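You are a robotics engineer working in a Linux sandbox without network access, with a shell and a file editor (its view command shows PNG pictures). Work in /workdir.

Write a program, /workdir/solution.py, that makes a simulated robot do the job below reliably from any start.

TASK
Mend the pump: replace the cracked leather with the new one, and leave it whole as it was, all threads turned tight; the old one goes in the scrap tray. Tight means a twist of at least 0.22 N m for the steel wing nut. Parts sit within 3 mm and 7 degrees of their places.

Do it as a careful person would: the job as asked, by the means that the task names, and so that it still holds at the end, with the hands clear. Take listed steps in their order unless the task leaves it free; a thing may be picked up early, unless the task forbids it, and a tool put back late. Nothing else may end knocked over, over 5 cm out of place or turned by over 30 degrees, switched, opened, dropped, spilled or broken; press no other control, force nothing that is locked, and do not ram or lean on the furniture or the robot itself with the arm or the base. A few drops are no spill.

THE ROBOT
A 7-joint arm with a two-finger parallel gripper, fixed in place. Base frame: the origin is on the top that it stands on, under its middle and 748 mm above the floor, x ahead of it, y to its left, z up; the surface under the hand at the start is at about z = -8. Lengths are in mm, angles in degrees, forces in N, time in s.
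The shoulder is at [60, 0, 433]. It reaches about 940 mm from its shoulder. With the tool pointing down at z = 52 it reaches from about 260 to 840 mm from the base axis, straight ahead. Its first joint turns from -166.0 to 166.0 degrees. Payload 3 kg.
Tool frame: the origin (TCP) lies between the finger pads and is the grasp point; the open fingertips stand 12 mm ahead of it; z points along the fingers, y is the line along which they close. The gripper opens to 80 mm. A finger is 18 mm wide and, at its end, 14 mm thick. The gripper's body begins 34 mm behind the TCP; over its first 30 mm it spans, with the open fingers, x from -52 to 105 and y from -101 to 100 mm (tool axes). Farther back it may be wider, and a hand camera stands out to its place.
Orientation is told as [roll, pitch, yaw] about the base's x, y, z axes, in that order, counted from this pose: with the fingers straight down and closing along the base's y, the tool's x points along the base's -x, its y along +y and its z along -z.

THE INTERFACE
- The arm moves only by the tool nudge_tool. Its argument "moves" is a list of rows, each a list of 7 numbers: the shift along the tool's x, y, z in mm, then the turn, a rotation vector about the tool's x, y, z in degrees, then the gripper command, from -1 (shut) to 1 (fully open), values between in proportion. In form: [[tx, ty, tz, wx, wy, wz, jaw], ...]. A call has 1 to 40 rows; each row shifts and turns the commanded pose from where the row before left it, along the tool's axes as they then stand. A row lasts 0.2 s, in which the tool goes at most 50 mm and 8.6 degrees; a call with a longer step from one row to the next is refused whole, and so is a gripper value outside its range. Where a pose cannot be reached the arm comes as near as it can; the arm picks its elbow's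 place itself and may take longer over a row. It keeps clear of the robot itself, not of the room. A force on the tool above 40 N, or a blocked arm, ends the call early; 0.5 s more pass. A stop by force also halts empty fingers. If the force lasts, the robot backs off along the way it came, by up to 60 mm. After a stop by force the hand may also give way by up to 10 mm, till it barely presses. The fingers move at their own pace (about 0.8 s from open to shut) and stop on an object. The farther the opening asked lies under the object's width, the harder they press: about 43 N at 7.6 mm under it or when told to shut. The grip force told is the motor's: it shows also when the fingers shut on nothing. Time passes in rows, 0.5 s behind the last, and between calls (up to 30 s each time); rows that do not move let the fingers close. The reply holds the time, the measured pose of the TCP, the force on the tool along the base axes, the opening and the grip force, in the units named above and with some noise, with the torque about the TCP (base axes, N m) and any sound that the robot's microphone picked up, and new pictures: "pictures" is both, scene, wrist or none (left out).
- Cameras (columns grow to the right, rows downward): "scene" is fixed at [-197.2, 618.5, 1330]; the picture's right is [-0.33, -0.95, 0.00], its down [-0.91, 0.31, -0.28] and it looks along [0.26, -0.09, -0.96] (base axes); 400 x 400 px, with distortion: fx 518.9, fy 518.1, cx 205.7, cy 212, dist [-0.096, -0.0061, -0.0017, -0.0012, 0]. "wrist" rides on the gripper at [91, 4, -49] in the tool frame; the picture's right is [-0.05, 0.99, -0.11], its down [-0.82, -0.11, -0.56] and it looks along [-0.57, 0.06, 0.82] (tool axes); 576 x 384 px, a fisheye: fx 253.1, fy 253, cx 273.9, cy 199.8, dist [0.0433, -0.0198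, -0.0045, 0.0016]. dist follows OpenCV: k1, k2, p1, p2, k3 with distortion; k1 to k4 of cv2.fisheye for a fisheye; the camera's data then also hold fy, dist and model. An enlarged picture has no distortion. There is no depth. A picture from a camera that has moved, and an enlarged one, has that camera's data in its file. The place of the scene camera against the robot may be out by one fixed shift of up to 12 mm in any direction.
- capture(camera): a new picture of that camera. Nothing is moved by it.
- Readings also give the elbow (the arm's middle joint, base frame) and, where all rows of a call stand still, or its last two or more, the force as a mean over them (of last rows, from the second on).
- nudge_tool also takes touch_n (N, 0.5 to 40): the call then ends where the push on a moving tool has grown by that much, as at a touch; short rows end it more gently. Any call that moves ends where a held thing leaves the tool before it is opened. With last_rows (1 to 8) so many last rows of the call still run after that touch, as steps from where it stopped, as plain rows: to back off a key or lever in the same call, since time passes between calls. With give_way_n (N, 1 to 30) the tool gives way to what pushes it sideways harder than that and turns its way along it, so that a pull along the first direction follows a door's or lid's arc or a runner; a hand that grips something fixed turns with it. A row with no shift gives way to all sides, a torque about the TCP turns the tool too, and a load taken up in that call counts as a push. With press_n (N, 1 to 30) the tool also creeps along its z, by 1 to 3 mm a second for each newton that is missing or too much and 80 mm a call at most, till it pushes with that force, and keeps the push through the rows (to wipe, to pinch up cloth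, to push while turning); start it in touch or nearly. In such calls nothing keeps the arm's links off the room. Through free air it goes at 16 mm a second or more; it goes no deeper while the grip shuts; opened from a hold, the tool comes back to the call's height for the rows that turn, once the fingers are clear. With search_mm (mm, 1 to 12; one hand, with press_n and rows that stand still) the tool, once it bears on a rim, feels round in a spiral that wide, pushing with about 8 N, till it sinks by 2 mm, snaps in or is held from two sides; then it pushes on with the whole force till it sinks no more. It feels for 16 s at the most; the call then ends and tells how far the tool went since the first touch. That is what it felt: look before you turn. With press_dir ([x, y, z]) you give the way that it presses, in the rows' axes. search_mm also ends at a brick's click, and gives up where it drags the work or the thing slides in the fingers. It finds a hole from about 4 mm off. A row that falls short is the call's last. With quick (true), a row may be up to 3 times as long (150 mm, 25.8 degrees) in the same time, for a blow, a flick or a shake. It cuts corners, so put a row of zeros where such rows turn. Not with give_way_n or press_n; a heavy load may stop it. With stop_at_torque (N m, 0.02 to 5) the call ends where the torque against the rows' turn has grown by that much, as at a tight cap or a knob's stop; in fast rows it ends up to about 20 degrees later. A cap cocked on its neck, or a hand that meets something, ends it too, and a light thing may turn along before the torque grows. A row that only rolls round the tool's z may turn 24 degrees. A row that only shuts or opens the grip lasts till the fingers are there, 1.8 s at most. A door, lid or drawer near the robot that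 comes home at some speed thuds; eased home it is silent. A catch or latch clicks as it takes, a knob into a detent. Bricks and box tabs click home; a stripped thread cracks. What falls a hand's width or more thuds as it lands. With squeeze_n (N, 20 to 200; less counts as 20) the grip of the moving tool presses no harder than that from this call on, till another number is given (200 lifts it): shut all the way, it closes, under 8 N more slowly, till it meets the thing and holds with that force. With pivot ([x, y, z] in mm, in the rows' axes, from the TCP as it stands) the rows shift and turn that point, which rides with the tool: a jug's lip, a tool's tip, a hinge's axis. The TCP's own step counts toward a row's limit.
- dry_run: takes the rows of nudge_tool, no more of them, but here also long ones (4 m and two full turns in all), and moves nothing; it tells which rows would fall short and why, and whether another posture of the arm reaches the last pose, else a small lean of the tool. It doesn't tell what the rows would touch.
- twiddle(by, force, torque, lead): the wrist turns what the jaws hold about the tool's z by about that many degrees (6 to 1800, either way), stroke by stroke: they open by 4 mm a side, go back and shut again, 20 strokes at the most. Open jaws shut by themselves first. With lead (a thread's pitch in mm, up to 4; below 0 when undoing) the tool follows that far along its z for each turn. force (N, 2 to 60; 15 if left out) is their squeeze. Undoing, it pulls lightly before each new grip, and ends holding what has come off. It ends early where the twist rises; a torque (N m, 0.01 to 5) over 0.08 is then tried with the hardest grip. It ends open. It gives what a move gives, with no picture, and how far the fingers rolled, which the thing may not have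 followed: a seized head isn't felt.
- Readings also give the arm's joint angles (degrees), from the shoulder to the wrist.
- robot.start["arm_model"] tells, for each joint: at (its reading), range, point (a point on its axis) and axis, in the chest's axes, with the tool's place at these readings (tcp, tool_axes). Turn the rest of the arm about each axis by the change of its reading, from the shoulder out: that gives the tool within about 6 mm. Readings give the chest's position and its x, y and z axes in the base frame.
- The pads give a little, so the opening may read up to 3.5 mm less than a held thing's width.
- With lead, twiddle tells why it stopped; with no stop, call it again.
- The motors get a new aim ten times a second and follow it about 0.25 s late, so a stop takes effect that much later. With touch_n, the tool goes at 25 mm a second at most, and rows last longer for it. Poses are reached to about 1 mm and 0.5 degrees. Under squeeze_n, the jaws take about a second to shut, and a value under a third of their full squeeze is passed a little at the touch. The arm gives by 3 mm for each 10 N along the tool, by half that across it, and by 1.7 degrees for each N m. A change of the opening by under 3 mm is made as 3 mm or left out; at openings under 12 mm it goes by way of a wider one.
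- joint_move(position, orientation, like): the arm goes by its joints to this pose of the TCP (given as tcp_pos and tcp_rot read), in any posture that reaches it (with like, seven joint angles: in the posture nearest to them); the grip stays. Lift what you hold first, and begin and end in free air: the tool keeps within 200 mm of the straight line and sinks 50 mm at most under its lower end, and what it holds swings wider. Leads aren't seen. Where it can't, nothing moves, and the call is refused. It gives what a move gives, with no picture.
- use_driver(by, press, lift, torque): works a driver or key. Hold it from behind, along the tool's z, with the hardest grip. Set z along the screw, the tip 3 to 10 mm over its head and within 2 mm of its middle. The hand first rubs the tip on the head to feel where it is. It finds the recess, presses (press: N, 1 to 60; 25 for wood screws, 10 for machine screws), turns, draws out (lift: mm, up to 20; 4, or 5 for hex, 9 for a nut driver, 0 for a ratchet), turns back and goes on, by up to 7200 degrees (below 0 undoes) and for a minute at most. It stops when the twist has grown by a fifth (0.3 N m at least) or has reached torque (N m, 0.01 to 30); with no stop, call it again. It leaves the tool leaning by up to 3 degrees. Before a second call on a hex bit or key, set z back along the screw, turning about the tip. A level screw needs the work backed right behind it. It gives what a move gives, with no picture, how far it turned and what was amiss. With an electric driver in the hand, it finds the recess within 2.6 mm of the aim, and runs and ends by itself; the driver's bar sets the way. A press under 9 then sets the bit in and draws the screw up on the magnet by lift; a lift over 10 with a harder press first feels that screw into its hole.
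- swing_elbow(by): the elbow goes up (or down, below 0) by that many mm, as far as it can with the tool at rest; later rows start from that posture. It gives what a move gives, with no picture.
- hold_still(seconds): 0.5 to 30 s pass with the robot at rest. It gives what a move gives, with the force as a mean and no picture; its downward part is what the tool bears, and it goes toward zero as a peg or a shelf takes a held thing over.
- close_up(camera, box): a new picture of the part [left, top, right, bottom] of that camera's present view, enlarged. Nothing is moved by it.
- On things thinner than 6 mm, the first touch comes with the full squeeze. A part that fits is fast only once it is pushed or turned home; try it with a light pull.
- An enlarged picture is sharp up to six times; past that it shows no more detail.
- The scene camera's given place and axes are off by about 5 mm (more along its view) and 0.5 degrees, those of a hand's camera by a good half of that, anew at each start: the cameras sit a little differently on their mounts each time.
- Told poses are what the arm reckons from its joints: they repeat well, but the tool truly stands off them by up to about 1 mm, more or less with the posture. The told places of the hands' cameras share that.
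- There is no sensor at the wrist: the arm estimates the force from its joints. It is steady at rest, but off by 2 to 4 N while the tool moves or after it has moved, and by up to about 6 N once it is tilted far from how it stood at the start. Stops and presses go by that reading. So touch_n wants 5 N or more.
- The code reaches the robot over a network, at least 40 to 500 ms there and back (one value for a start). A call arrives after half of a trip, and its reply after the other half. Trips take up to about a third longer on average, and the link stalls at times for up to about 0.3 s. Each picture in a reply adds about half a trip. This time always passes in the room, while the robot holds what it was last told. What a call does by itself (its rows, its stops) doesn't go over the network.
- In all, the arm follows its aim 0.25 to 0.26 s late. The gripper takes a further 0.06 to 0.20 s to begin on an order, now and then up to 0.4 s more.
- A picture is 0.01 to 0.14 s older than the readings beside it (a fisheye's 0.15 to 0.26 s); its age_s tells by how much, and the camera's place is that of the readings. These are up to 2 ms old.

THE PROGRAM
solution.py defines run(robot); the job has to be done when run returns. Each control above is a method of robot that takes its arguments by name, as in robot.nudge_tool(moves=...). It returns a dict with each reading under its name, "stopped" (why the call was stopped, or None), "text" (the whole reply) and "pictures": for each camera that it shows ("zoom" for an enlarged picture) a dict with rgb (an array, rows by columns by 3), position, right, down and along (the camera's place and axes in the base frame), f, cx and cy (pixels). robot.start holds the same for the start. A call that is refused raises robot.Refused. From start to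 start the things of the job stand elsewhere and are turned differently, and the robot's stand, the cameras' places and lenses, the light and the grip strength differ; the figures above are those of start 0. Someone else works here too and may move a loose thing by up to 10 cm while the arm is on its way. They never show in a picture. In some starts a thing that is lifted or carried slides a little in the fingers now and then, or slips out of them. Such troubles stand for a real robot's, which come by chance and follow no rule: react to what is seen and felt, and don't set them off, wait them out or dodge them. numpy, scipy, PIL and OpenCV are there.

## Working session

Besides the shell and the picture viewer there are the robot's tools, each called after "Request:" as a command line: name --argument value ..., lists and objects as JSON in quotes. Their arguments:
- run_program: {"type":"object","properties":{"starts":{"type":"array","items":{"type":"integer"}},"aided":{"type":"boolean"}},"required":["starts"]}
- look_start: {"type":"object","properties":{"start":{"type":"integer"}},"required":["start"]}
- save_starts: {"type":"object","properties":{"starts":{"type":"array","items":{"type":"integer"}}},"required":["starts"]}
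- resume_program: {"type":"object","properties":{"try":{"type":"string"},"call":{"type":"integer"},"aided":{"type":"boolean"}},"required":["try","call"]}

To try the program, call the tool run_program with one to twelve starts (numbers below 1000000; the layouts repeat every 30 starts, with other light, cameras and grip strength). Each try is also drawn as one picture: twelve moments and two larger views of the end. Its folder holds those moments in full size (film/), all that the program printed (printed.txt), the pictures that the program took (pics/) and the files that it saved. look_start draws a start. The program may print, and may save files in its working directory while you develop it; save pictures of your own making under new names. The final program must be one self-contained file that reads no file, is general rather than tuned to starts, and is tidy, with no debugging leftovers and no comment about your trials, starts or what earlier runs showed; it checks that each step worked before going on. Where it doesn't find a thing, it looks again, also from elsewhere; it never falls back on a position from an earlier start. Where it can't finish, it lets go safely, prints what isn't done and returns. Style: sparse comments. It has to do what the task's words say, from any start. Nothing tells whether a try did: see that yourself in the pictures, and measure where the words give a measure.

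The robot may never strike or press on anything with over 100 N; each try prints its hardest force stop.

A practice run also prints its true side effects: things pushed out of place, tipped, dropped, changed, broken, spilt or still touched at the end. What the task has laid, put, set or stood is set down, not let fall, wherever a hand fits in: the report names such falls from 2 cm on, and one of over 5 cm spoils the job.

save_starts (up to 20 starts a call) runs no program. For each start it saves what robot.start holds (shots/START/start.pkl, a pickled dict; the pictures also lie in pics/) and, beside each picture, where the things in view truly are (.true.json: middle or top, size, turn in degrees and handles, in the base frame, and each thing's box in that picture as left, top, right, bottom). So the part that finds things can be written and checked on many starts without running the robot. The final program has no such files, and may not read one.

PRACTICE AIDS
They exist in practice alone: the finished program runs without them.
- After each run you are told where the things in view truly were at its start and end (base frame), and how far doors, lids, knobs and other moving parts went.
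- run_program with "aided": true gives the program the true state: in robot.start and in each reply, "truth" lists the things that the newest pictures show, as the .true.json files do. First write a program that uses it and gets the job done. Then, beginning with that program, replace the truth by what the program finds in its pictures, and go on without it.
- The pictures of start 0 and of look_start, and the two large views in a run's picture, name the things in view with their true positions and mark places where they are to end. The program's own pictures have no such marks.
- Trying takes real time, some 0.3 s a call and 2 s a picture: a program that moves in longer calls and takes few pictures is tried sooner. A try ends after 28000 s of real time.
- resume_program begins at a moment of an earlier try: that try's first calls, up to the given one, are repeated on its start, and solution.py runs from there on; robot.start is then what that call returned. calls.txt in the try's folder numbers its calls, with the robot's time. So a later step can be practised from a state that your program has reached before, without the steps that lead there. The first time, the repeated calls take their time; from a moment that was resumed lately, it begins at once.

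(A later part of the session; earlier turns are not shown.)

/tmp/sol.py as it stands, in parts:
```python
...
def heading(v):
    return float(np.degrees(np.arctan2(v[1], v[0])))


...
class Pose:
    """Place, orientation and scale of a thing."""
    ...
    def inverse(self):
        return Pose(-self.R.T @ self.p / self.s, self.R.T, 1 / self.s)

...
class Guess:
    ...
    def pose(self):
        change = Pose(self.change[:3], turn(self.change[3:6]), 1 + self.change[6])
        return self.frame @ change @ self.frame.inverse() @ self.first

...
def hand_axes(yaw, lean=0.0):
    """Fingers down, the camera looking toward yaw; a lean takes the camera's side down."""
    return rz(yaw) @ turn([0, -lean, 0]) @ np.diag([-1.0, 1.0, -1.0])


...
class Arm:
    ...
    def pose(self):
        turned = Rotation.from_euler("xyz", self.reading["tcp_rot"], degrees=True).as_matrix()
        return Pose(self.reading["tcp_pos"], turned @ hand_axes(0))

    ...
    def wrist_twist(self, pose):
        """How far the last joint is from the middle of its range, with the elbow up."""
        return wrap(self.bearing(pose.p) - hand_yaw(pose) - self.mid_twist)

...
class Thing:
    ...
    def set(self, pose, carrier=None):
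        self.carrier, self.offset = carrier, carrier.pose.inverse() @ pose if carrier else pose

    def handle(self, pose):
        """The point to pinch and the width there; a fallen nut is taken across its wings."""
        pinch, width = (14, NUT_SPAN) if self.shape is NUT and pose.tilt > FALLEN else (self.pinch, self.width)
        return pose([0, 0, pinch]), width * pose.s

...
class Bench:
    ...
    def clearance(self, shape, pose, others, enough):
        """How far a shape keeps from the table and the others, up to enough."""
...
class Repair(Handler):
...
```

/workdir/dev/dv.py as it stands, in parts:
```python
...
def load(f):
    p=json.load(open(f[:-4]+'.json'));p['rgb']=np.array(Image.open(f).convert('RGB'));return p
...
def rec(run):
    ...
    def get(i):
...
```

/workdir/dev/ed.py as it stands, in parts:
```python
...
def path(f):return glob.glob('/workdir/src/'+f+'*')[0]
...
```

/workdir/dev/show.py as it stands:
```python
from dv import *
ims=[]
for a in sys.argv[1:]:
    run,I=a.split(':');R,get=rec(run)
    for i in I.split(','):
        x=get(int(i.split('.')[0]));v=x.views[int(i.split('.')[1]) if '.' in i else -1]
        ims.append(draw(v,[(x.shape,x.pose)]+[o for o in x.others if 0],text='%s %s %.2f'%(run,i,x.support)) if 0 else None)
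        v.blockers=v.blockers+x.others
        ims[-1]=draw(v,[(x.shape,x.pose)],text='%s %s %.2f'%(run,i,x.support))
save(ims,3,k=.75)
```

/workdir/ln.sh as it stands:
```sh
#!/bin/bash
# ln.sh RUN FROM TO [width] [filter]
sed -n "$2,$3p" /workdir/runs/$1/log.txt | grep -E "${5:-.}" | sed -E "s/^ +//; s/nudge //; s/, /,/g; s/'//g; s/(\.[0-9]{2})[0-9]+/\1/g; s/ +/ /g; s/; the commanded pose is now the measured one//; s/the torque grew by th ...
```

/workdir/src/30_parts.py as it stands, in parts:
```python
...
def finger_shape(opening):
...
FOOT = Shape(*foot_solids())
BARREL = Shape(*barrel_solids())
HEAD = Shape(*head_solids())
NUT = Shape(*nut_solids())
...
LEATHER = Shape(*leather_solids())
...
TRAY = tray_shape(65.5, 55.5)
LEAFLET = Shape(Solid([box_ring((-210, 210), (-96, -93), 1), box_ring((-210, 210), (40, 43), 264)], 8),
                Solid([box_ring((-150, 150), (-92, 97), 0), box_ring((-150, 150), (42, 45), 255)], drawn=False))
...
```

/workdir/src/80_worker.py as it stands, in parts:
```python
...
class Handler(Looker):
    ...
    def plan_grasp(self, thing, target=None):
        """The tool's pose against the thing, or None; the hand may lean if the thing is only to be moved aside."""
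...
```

```bash
cd /workdir && for a in "8 330 346" "9 295 310" "9 612 626" "8 655 746"; do set -- $a; echo "-- $a"; ./ln.sh 033_start$1 $2 $3 135 'LOC|!!|> (park|seek)|^ *= -?[0-9]' | sed 's/ cpu.*//' | grep -v 'held.*\[[0-9]*,[0-9]*\]' | tail -14; done; ./ln.sh 033_start8 736 744 200
```

```text
-- 8 330 346
LOC 31 NUT held [ -0.4 0.1 -12.4] [240] sup 0.64 err [ 0.3 -0.3 1.7] yaw -0.2 tilt 1.1/0
LOC 32 NUT held [ 0.4 0.3 -13. ] [243] sup 0.64 err [ 0.8 -0.1 1.1] yaw 0.1 tilt 0.3/0
LOC 33 NUT moved [ 0.1 0.2 -0. ] [247] sup 0.64 err [ 0.5 -0.1 2.2] yaw 0.1 tilt 0.7/0
!! Trouble the hand cannot get at the first wing nut
-- 9 295 310
LOC 26 NUT held [ 0.9 -11.7 0.2] [215] sup 0.67 err [0.3 0.2 0.6] yaw 0.6 tilt 89.9/90
LOC 27 NUT moved [ 0.1 -0.2 0. ] [219] sup 0.74 err [ 0.4 -0.1 0.4] yaw 0.6 tilt 89.6/90
!! Trouble the hand cannot get at the first wing nut
-- 9 612 626
LOC 52 NUT moved [ 0.3 -0.2 -0. ] [424] sup 0.66 err [1. 0.1 1. ] yaw -0.1 tilt 89.4/90
!! Trouble the hand cannot get at the second wing nut
-- 8 655 746
> park
LOC 60 NUT held [13.5 0.1 6.7] [468] sup 0.75 err [ 0.8 0.6 -0.3] yaw 0.6 tilt 90.0/90
= -1.46
LOC 61 NUT moved [-3.7 -2. -0. ] [476] sup 0.36 err [-0.6 -0.5 1.8] yaw 4.0 tilt 90.2/90
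!! Lost the second wing nut is not where it should be
> seek second wing nut
LOC 62 NUT moved [-3. -3.1 0. ] [490,493] sup 0.13 err [ 1. -6.1 8. ] yaw 54.3 tilt 0.0/90
LOC 63 NUT moved [ -1.9 -19.9 -4.1] [490,493] sup 0.54 err [0. 0.5 1.7] yaw 0.2 tilt 90.1/90
LOC 67 NUT held [ 2.5 -11.8 -0.8] [496] sup 0.51 err [0.7 0.6 0.4] yaw 0.1 tilt 90.6/90
LOC 68 NUT held [ 1.9 -11.5 -0.8] [499] sup 0.59 err [0.1 1. 0.5] yaw -0.2 tilt 90.2/90
LOC 69 NUT moved [ 0.3 -0.1 -0. ] [503] sup 0.64 err [0.5 0.7 1.3] yaw -0.1 tilt 90.3/90
LOC 70 NUT moved [-0.6 4.1 -0. ] [508] sup 0.58 err [-0.5 4.7 1.3] yaw 1.9 tilt 90.3/90
!! Trouble the fingers miss the second wing nut
!! FAILED second wing nut the fingers miss the second wing nut
# 509 1 t 863.4 [562.9,-225.7,52.3] [0.1,-26.0,-77.9] F [1.4,-0.4,-0.1] Tz -0.07 o 56.1 g 0.1 j-31,1,-2
# 510 1 {touch_n: 8} t 864.9 [561.7,-225.7,31.9] [0.1,-26.0,-78.0] F [0.0,-1.0,-0.4] Tz 0.05 o 56.1 g 0.0 j-30,2,-3
# 511 1 {touch_n: 8} t 866.5 [564.5,-236.2,9.8] [0.1,-26.0,-78.5] F [0.2,-0.9,-1.1] Tz 0.17 o 56.1 g 0.1 j-29,2,-4
# 512 1 {squeeze_n: 60} t 868.3 [564.7,-236.7,9.2] [0.1,-25.9,-78.4] F [0.8,0.3,-0.5] Tz -0.01 o 12.5 g 36.7 j-29,2,-4
# 513 1 t 869.3 [564.6,-236.5,10.3] [0.1,-25.9,-78.4] F [0.7,-0.1,-0.3] Tz -0.05 o 16.5 g 0.0 j-29,2,-4
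# 514 1 t 870.2 [563.7,-234.6,14.0] [0.1,-25.9,-78.4] F [0.6,0.2,-0.3] Tz -0.14 o 16.5 g 0.1 j-29,2,-4
# 515 1 t 871.4 [563.8,-234.6,14.0] [0.1,-25.9,-78.4] F [0.5,0.3,-0.4] Tz -0.11 o 55.4 g 0.0 j-29,2,-4
# 516 4 t 872.8 [562.0,-224.2,55.7] [0.1,-25.9,-78.4] F [1.2,0.6,-0.7] Tz -0.03 o 55.4 g 0.0 j-32,2,-2
!! Trouble the fingers miss the second wing nut
```

```bash
cd /workdir/dev && python3 show.py 033_start8:33,70,61 033_start9:27,52 033_start7:68; cat > t5.py <<'E'
from dv import *
for a in sys.argv[1:]:
    run,i=a.split(':');R,get=rec(run);x=get(int(i));F=[p for s,p in x.others if s is FOOT][0];q=F.inverse()@x.pose
    print(a,x.name,'mid in pump',q(x.shape.middle),'x',q.R[:,0],'z',q.R[:,2],'tilt %.0f'%q.tilt,'base',F.inverse()([60,0,0]))
E
python3 t5.py 033_start8:33 033_start9:27 033_start9:52
```

```text
033_start8:33 NUT mid in pump [ 39.23 -25.92 146.06] x [-0.59 -0.81 -0.01] z [-0.01 -0.01  1.  ] tilt 1 base [409.   109.07   4.38]
033_start9:27 NUT mid in pump [ 68.69 -84.12   8.01] x [0.5  0.81 0.31] z [ 0.85 -0.52  0.01] tilt 90 base [ 436.48 -289.78    7.67]
033_start9:52 NUT mid in pump [-135.06   54.69    8.56] x [ 0.91 -0.21 -0.36] z [-0.22 -0.97  0.01] tilt 89 base [ 437.3  -289.31    7.67]
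```

View /workdir/v/a.png

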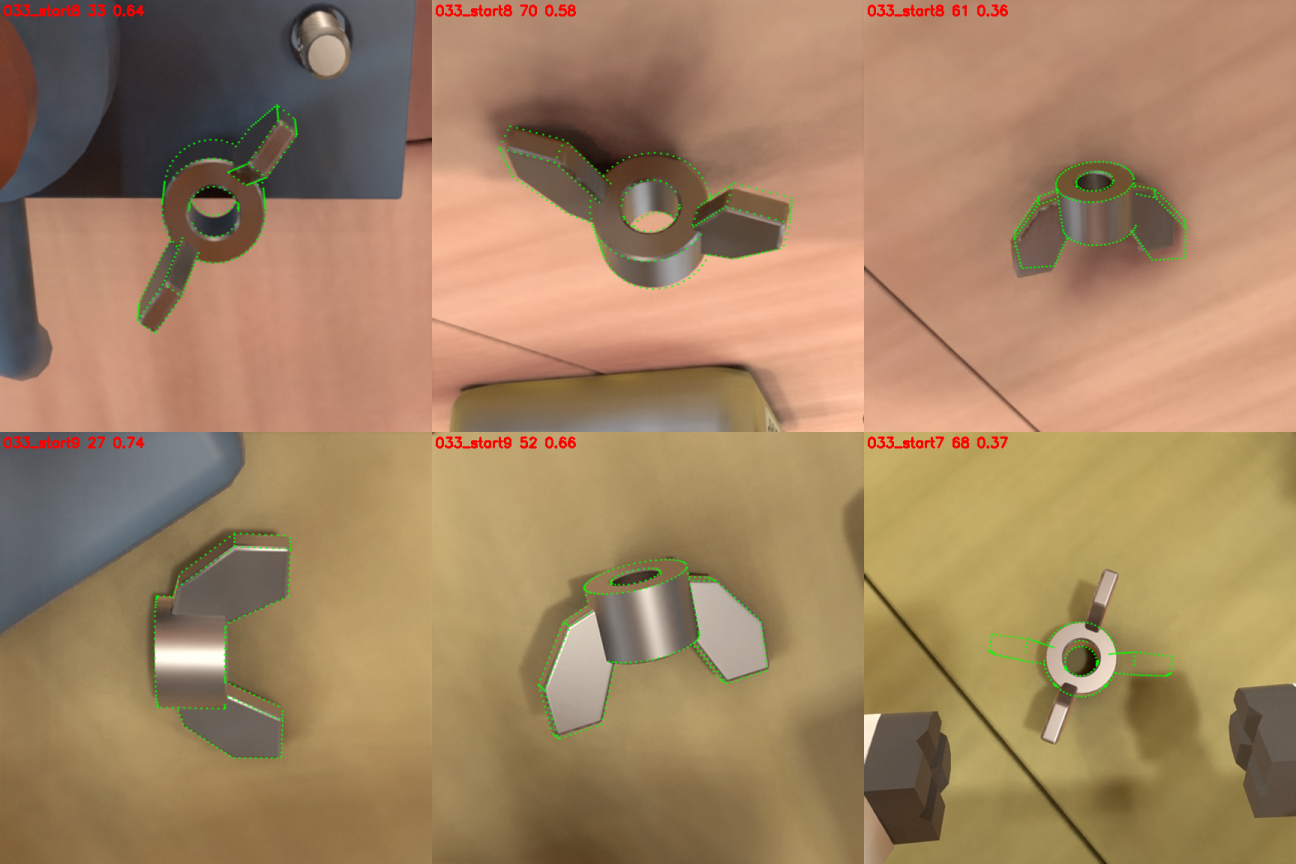

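```bash
cd /workdir && cat > dev/fails.py <<'E'
import sys,glob,os,re
def fails(*runs):
    out=[]
    for r in runs:
        for d in sorted(glob.glob(f'/workdir/runs/{r}_start*')):
            last=None;seen=set()
            for l in open(d+'/log.txt'):
                if 'LOC' in l:last=int(l.split()[1])
                if 'DROP' in l:seen=set()
                if 'Trouble the hand cannot get at' in l and l.strip() not in seen:seen.add(l.strip());out.append((os.path.basename(d),last))
    return out
if __name__=='__main__':print(*['%s:%d'%f for f in fails(*sys.argv[1:])])
E
cd dev; F=$(python3 fails.py 033); python3 t5.py $F; python3 show.py $(echo $F | tr ' ' '\n' | grep -vE 'start(8|9):'); cd ..; ./ln.sh 033_start2 885 900 170;  ./ln.sh 033_start27 560 570 330 '#|> '; ./ln.sh 033_start11 586 590 300
```

```text
033_start1:112 BARREL mid in pump [-129.82    0.94   23.4 ] x [ 0.89 -0.43 -0.15] z [ 0.44  0.9  -0.01] tilt 90 base [505.84 161.26   4.81]
033_start11:70 HEAD mid in pump [  4.24 -15.8   -1.4 ] x [-1.    0.01  0.02] z [0.02 0.47 0.88] tilt 28 base [375.14  90.7    5.38]
033_start2:45 HEAD mid in pump [ -29.95 -171.76   40.24] x [ 0.96 -0.27  0.  ] z [ 0.26  0.93 -0.24] tilt 104 base [ 392.11 -303.61    0.28]
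033_start2:74 BARREL mid in pump [-153.11 -111.16   23.89] x [ 0.65 -0.64 -0.4 ] z [0.7  0.71 0.01] tilt 89 base [ 392.11 -303.61    0.28]
033_start26:87 BARREL mid in pump [-135.07  -44.14   23.8 ] x [-0.78 -0.6   0.17] z [ 0.61 -0.79  0.  ] tilt 90 base [ 213.   -323.04    6.62]
033_start26:129 LEATHER mid in pump [-119.24  -68.67   23.52] x [-0.82 -0.57 -0.03] z [-0.57  0.82  0.03] tilt 88 base [ 213.   -323.04    6.62]
033_start3:133 BARREL mid in pump [ -78.65 -130.48   24.12] x [-0.76  0.04  0.65] z [ 0.04  1.   -0.01] tilt 91 base [408.35 338.39   7.12]
033_start8:33 NUT mid in pump [ 39.23 -25.92 146.06] x [-0.59 -0.81 -0.01] z [-0.01 -0.01  1.  ] tilt 1 base [409.   109.07   4.38]
033_start9:27 NUT mid in pump [ 68.69 -84.12   8.01] x [0.5  0.81 0.31] z [ 0.85 -0.52  0.01] tilt 90 base [ 436.48 -289.78    7.67]
033_start9:52 NUT mid in pump [-135.06   54.69    8.56] x [ 0.91 -0.21 -0.36] z [-0.22 -0.97  0.01] tilt 89 base [ 437.3  -289.31    7.67]
# 574 13 t 998.7 [223.9,134.0,78.1] [0.4,-0.3,178.3] F [0.7,-0.7,0.6] Tz -0.02 o 28.2 g 0.1 j36,42,-33
LOC 82 LEATHER moved [ 0. -0.3 0. ] [575] sup 0.81 err [-0.2 0.3 0.3] yaw 0.1 tilt 0.0/0 cpu 0.1
# 576 1 t 1000.2 [224.0,134.1,78.1] [0.4,-0.3,178.3] F [0.7,-0.5,0.6] Tz -0.02 o 28.2 g 0.1 out of reach,approached as far as the arm can: row 1 (row 1: joint 4,6 at its 
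# 577 1 {touch_n: 8} t 1002.1 [222.4,133.2,56.6] [0.4,-0.4,177.8] F [-0.4,-0.8,0.7] Tz 0.03 o 28.2 g 0.1 j18,21,-32
# 578 1 {touch_n: 8} t 1003.0 [222.5,133.2,51.9] [0.4,-0.4,177.8] F [-0.6,-0.2,1.4] Tz 0.14 o 28.2 g 0.1 out of reach,approached as far as the arm can: row 1 (row 1: join
# 579 1 {squeeze_n: 60} t 1004.4 [222.5,133.2,52.0] [-0.1,-0.5,177.8] F [-0.8,-0.1,0.9] Tz 0.13 o 0.0 g 31.8 j9,10,-33
# 580 1 t 1006.0 [222.5,133.3,52.0] [0.4,-0.4,177.8] F [-1.2,0.1,1.0] Tz 0.18 o 3.9 g 0.0 j9,11,-32
# 581 1 t 1007.0 [222.7,133.2,56.2] [0.4,-0.4,177.9] F [-0.4,0.0,1.1] Tz -0.09 o 3.9 g 0.1 j17,20,-32
# 582 1 t 1008.4 [222.7,133.1,56.0] [0.4,-0.4,177.8] F [-0.5,-0.1,0.9] Tz -0.1 o 27.9 g 0.1 j17,20,-32
# 583 4 t 1010.1 [224.0,133.9,100.9] [0.3,-0.7,177.9] F [-1.2,-0.2,-0.1] Tz -0.11 o 27.9 g 0.0 j50,59,-32
!! Trouble the fingers miss the new leather
> recover
> rise
# 584 10 t 1012.0 [250.9,156.9,146.4] [0.2,-0.5,178.1] F [0.4,-0.7,-0.6] Tz -0.08 o 27.9 g 0.1 out of reach,approached as far as the arm can: row 3 (row 3: joint 4 at its
!! Trouble the arm does not reach
> recover
# 397 7 t 659.4 [343.5,86.6,208.7] [-0.1,-4.7,150.8] F [-1.0,-0.9,-0.5] Tz -0.1 o 38.9 g 0.1 j-11,3,21
> visit 280.3 120
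# 400 13 t 662.8 [342.6,175.8,208.9] [0.1,-5.1,-149.2] F [-1.5,-1.5,-0.6] Tz 0.0 o 38.9 g 0.0 j-5,-1,25
> inspect pumps head
> visit 248.4 0
# 403 8 t 683.5 [279.7,205.4,171.0] [0.1,-5.1,-149.3] F [-1.9,0.4,0.1] Tz 0.07 o 38.9 g 0.1 j0,4,15
> visit 248.4 120
# 406 14 t 686.9 [369.7,134.5,161.0] [0.0,-18.7,156.6] F [0.2,3.2,2.0] Tz 0.42 o 38.9 g 0.1 stopped in row 13: the force on the tool passed its limit at 50 N (the readings are from after the stop) j-8,28,31
= True
> park
> set_down
# 423 11 t 802.5 [521.7,136.9,142.6] [-0.2,0.0,19.9] F [0.0,0.1,0.2] Tz 0.15 o 0.0 g 25.4 heard: thud stopped in row 6: the held thing left the tool j29,-37,22
!! Trouble the hand was stopped on its way
```

View /workdir/v/a.png

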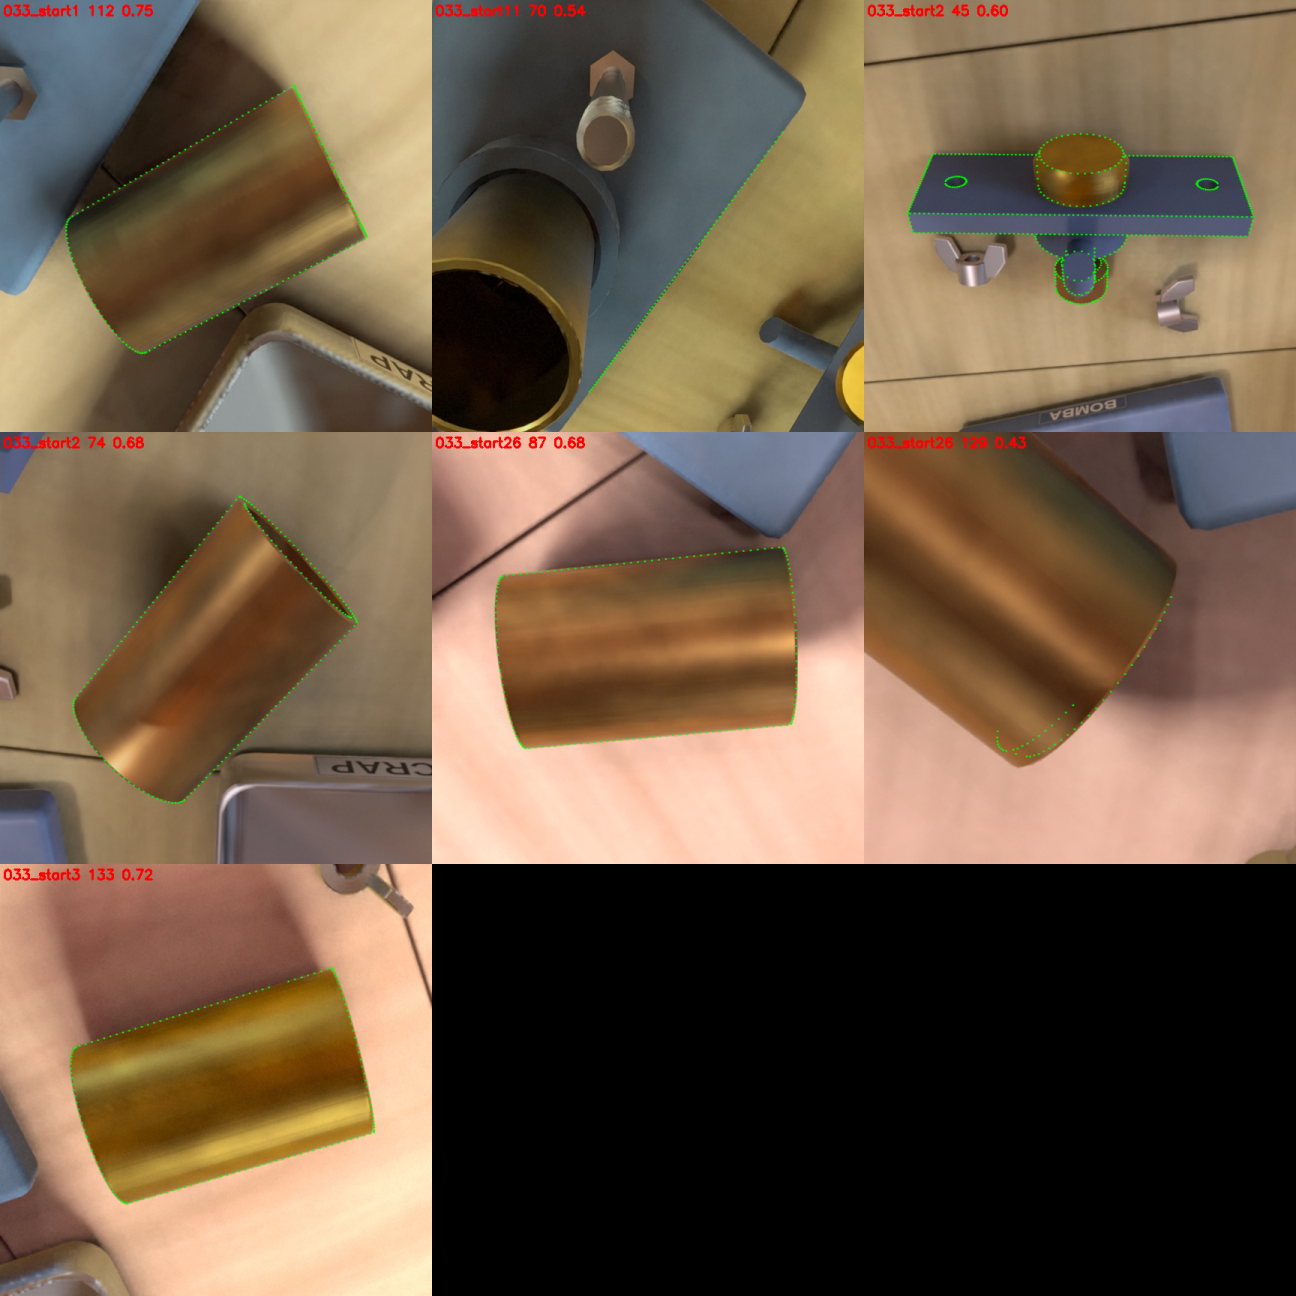

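```bash
cd /workdir/dev && cat > off.py <<'E'
from dv import *
class Fake:
    Refused=KeyError
    def __init__(s,n): s.start=pickle.load(open(f'/workdir/shots/{n}/start.pkl','rb'))
    def dry_run(s,moves): return {'text':''}
def world(run,i):
    x=pickle.load(open(f'/workdir/runs/{run}/rec.pkl','rb'))[i];J=Repair(Fake(4));b=J.bench
    left=dict(FOOT=[b.foot],BARREL=[b.barrel],HEAD=[b.head],NUT=list(b.nuts),LEATHER=[b.old,b.new],TRAY=[b.tray],LEAFLET=[b.leaflet])
    for s,p in x['others']+[(x['shape'],x['pose'])]:t=left[s].pop(0);t.set(Pose(*p))
    J.arm.aim=Pose(*x['views'][0][2]);return J,t
E
cat > t6.py <<'E'
from off import *
for run,i in(('033_start3',133),('033_start2',74),('033_start26',87),('033_start1',112),('033_start2',45),('033_start8',33)):
    J,t=world(run,i);b=J.bench;pose=t.pose;print(run,t.name,bool(J.plan_grasp(t)),pose.s)
    for lean in(-1,1):
        yaw=(heading(pose.R[:,2]) if pose.tilt>40 else pose.yaw)+180*(lean>0);R=hand_axes(yaw,lean);tool=Pose(t.handle(pose)[0]-6*R[:,2],R)
        fingers=finger_shape(round(t.handle(pose)[1]+11))
        print('  ',lean,'tw %.0f'%J.arm.wrist_twist(tool),[(o.name[:8],round(b.clearance(J.wrist,tool,[(o.shape,o.pose)],25)),round(b.clearance(fingers,tool,[(o.shape,o.pose)],8),1)) for o in b.things if b.clearance(J.wrist,tool,[(o.shape,o.pose)],25)<5 or b.clearance(fingers,tool,[(o.shape,o.pose)],8)<2])
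E
python3 t6.py | sed 's/np.float64//g'
```

```text
033_start3 barrel False 0.964886445804031
   -1 tw 180 []
   1 tw -0 [("pump's f", -6, 8)]
033_start2 barrel False 0.9578783383523033
   -1 tw 158 [('scrap tr', 25, (-1.4))]
   1 tw -22 [("pump's f", -4, 8), ('scrap tr', 25, (-1.4))]
033_start26 barrel False 0.9897899110677877
   -1 tw -121 [("pump's f", -14, (-6.2))]
   1 tw 59 [("pump's f", -14, (-6.2))]
033_start1 barrel False 0.9249906444290446
   -1 tw 173 [("pump's f", -24, (-6.7)), ('cracked ', 4, 8), ('scrap tr', 25, (-3.3))]
   1 tw -7 [("pump's f", -24, (-6.7)), ('cracked ', 4, 8), ('scrap tr', 25, (-3.3))]
033_start2 pump's head False 0.9578781820062077
   -1 tw 131 [("pump's h", -7, (5.6)), ('first wi', 25, (-1.7)), ('second w', 25, (-4.6))]
   1 tw -49 [('barrel', 2, 8), ("pump's h", -10, (5.6)), ('first wi', 25, (-1.7)), ('second w', 25, (-4.6))]
033_start8 second wing nut False 1.075727689207602
   -1 tw 11 [("pump's h", -8, (-4.3))]
   1 tw -169 [("pump's h", -8, (-4.3))]
```

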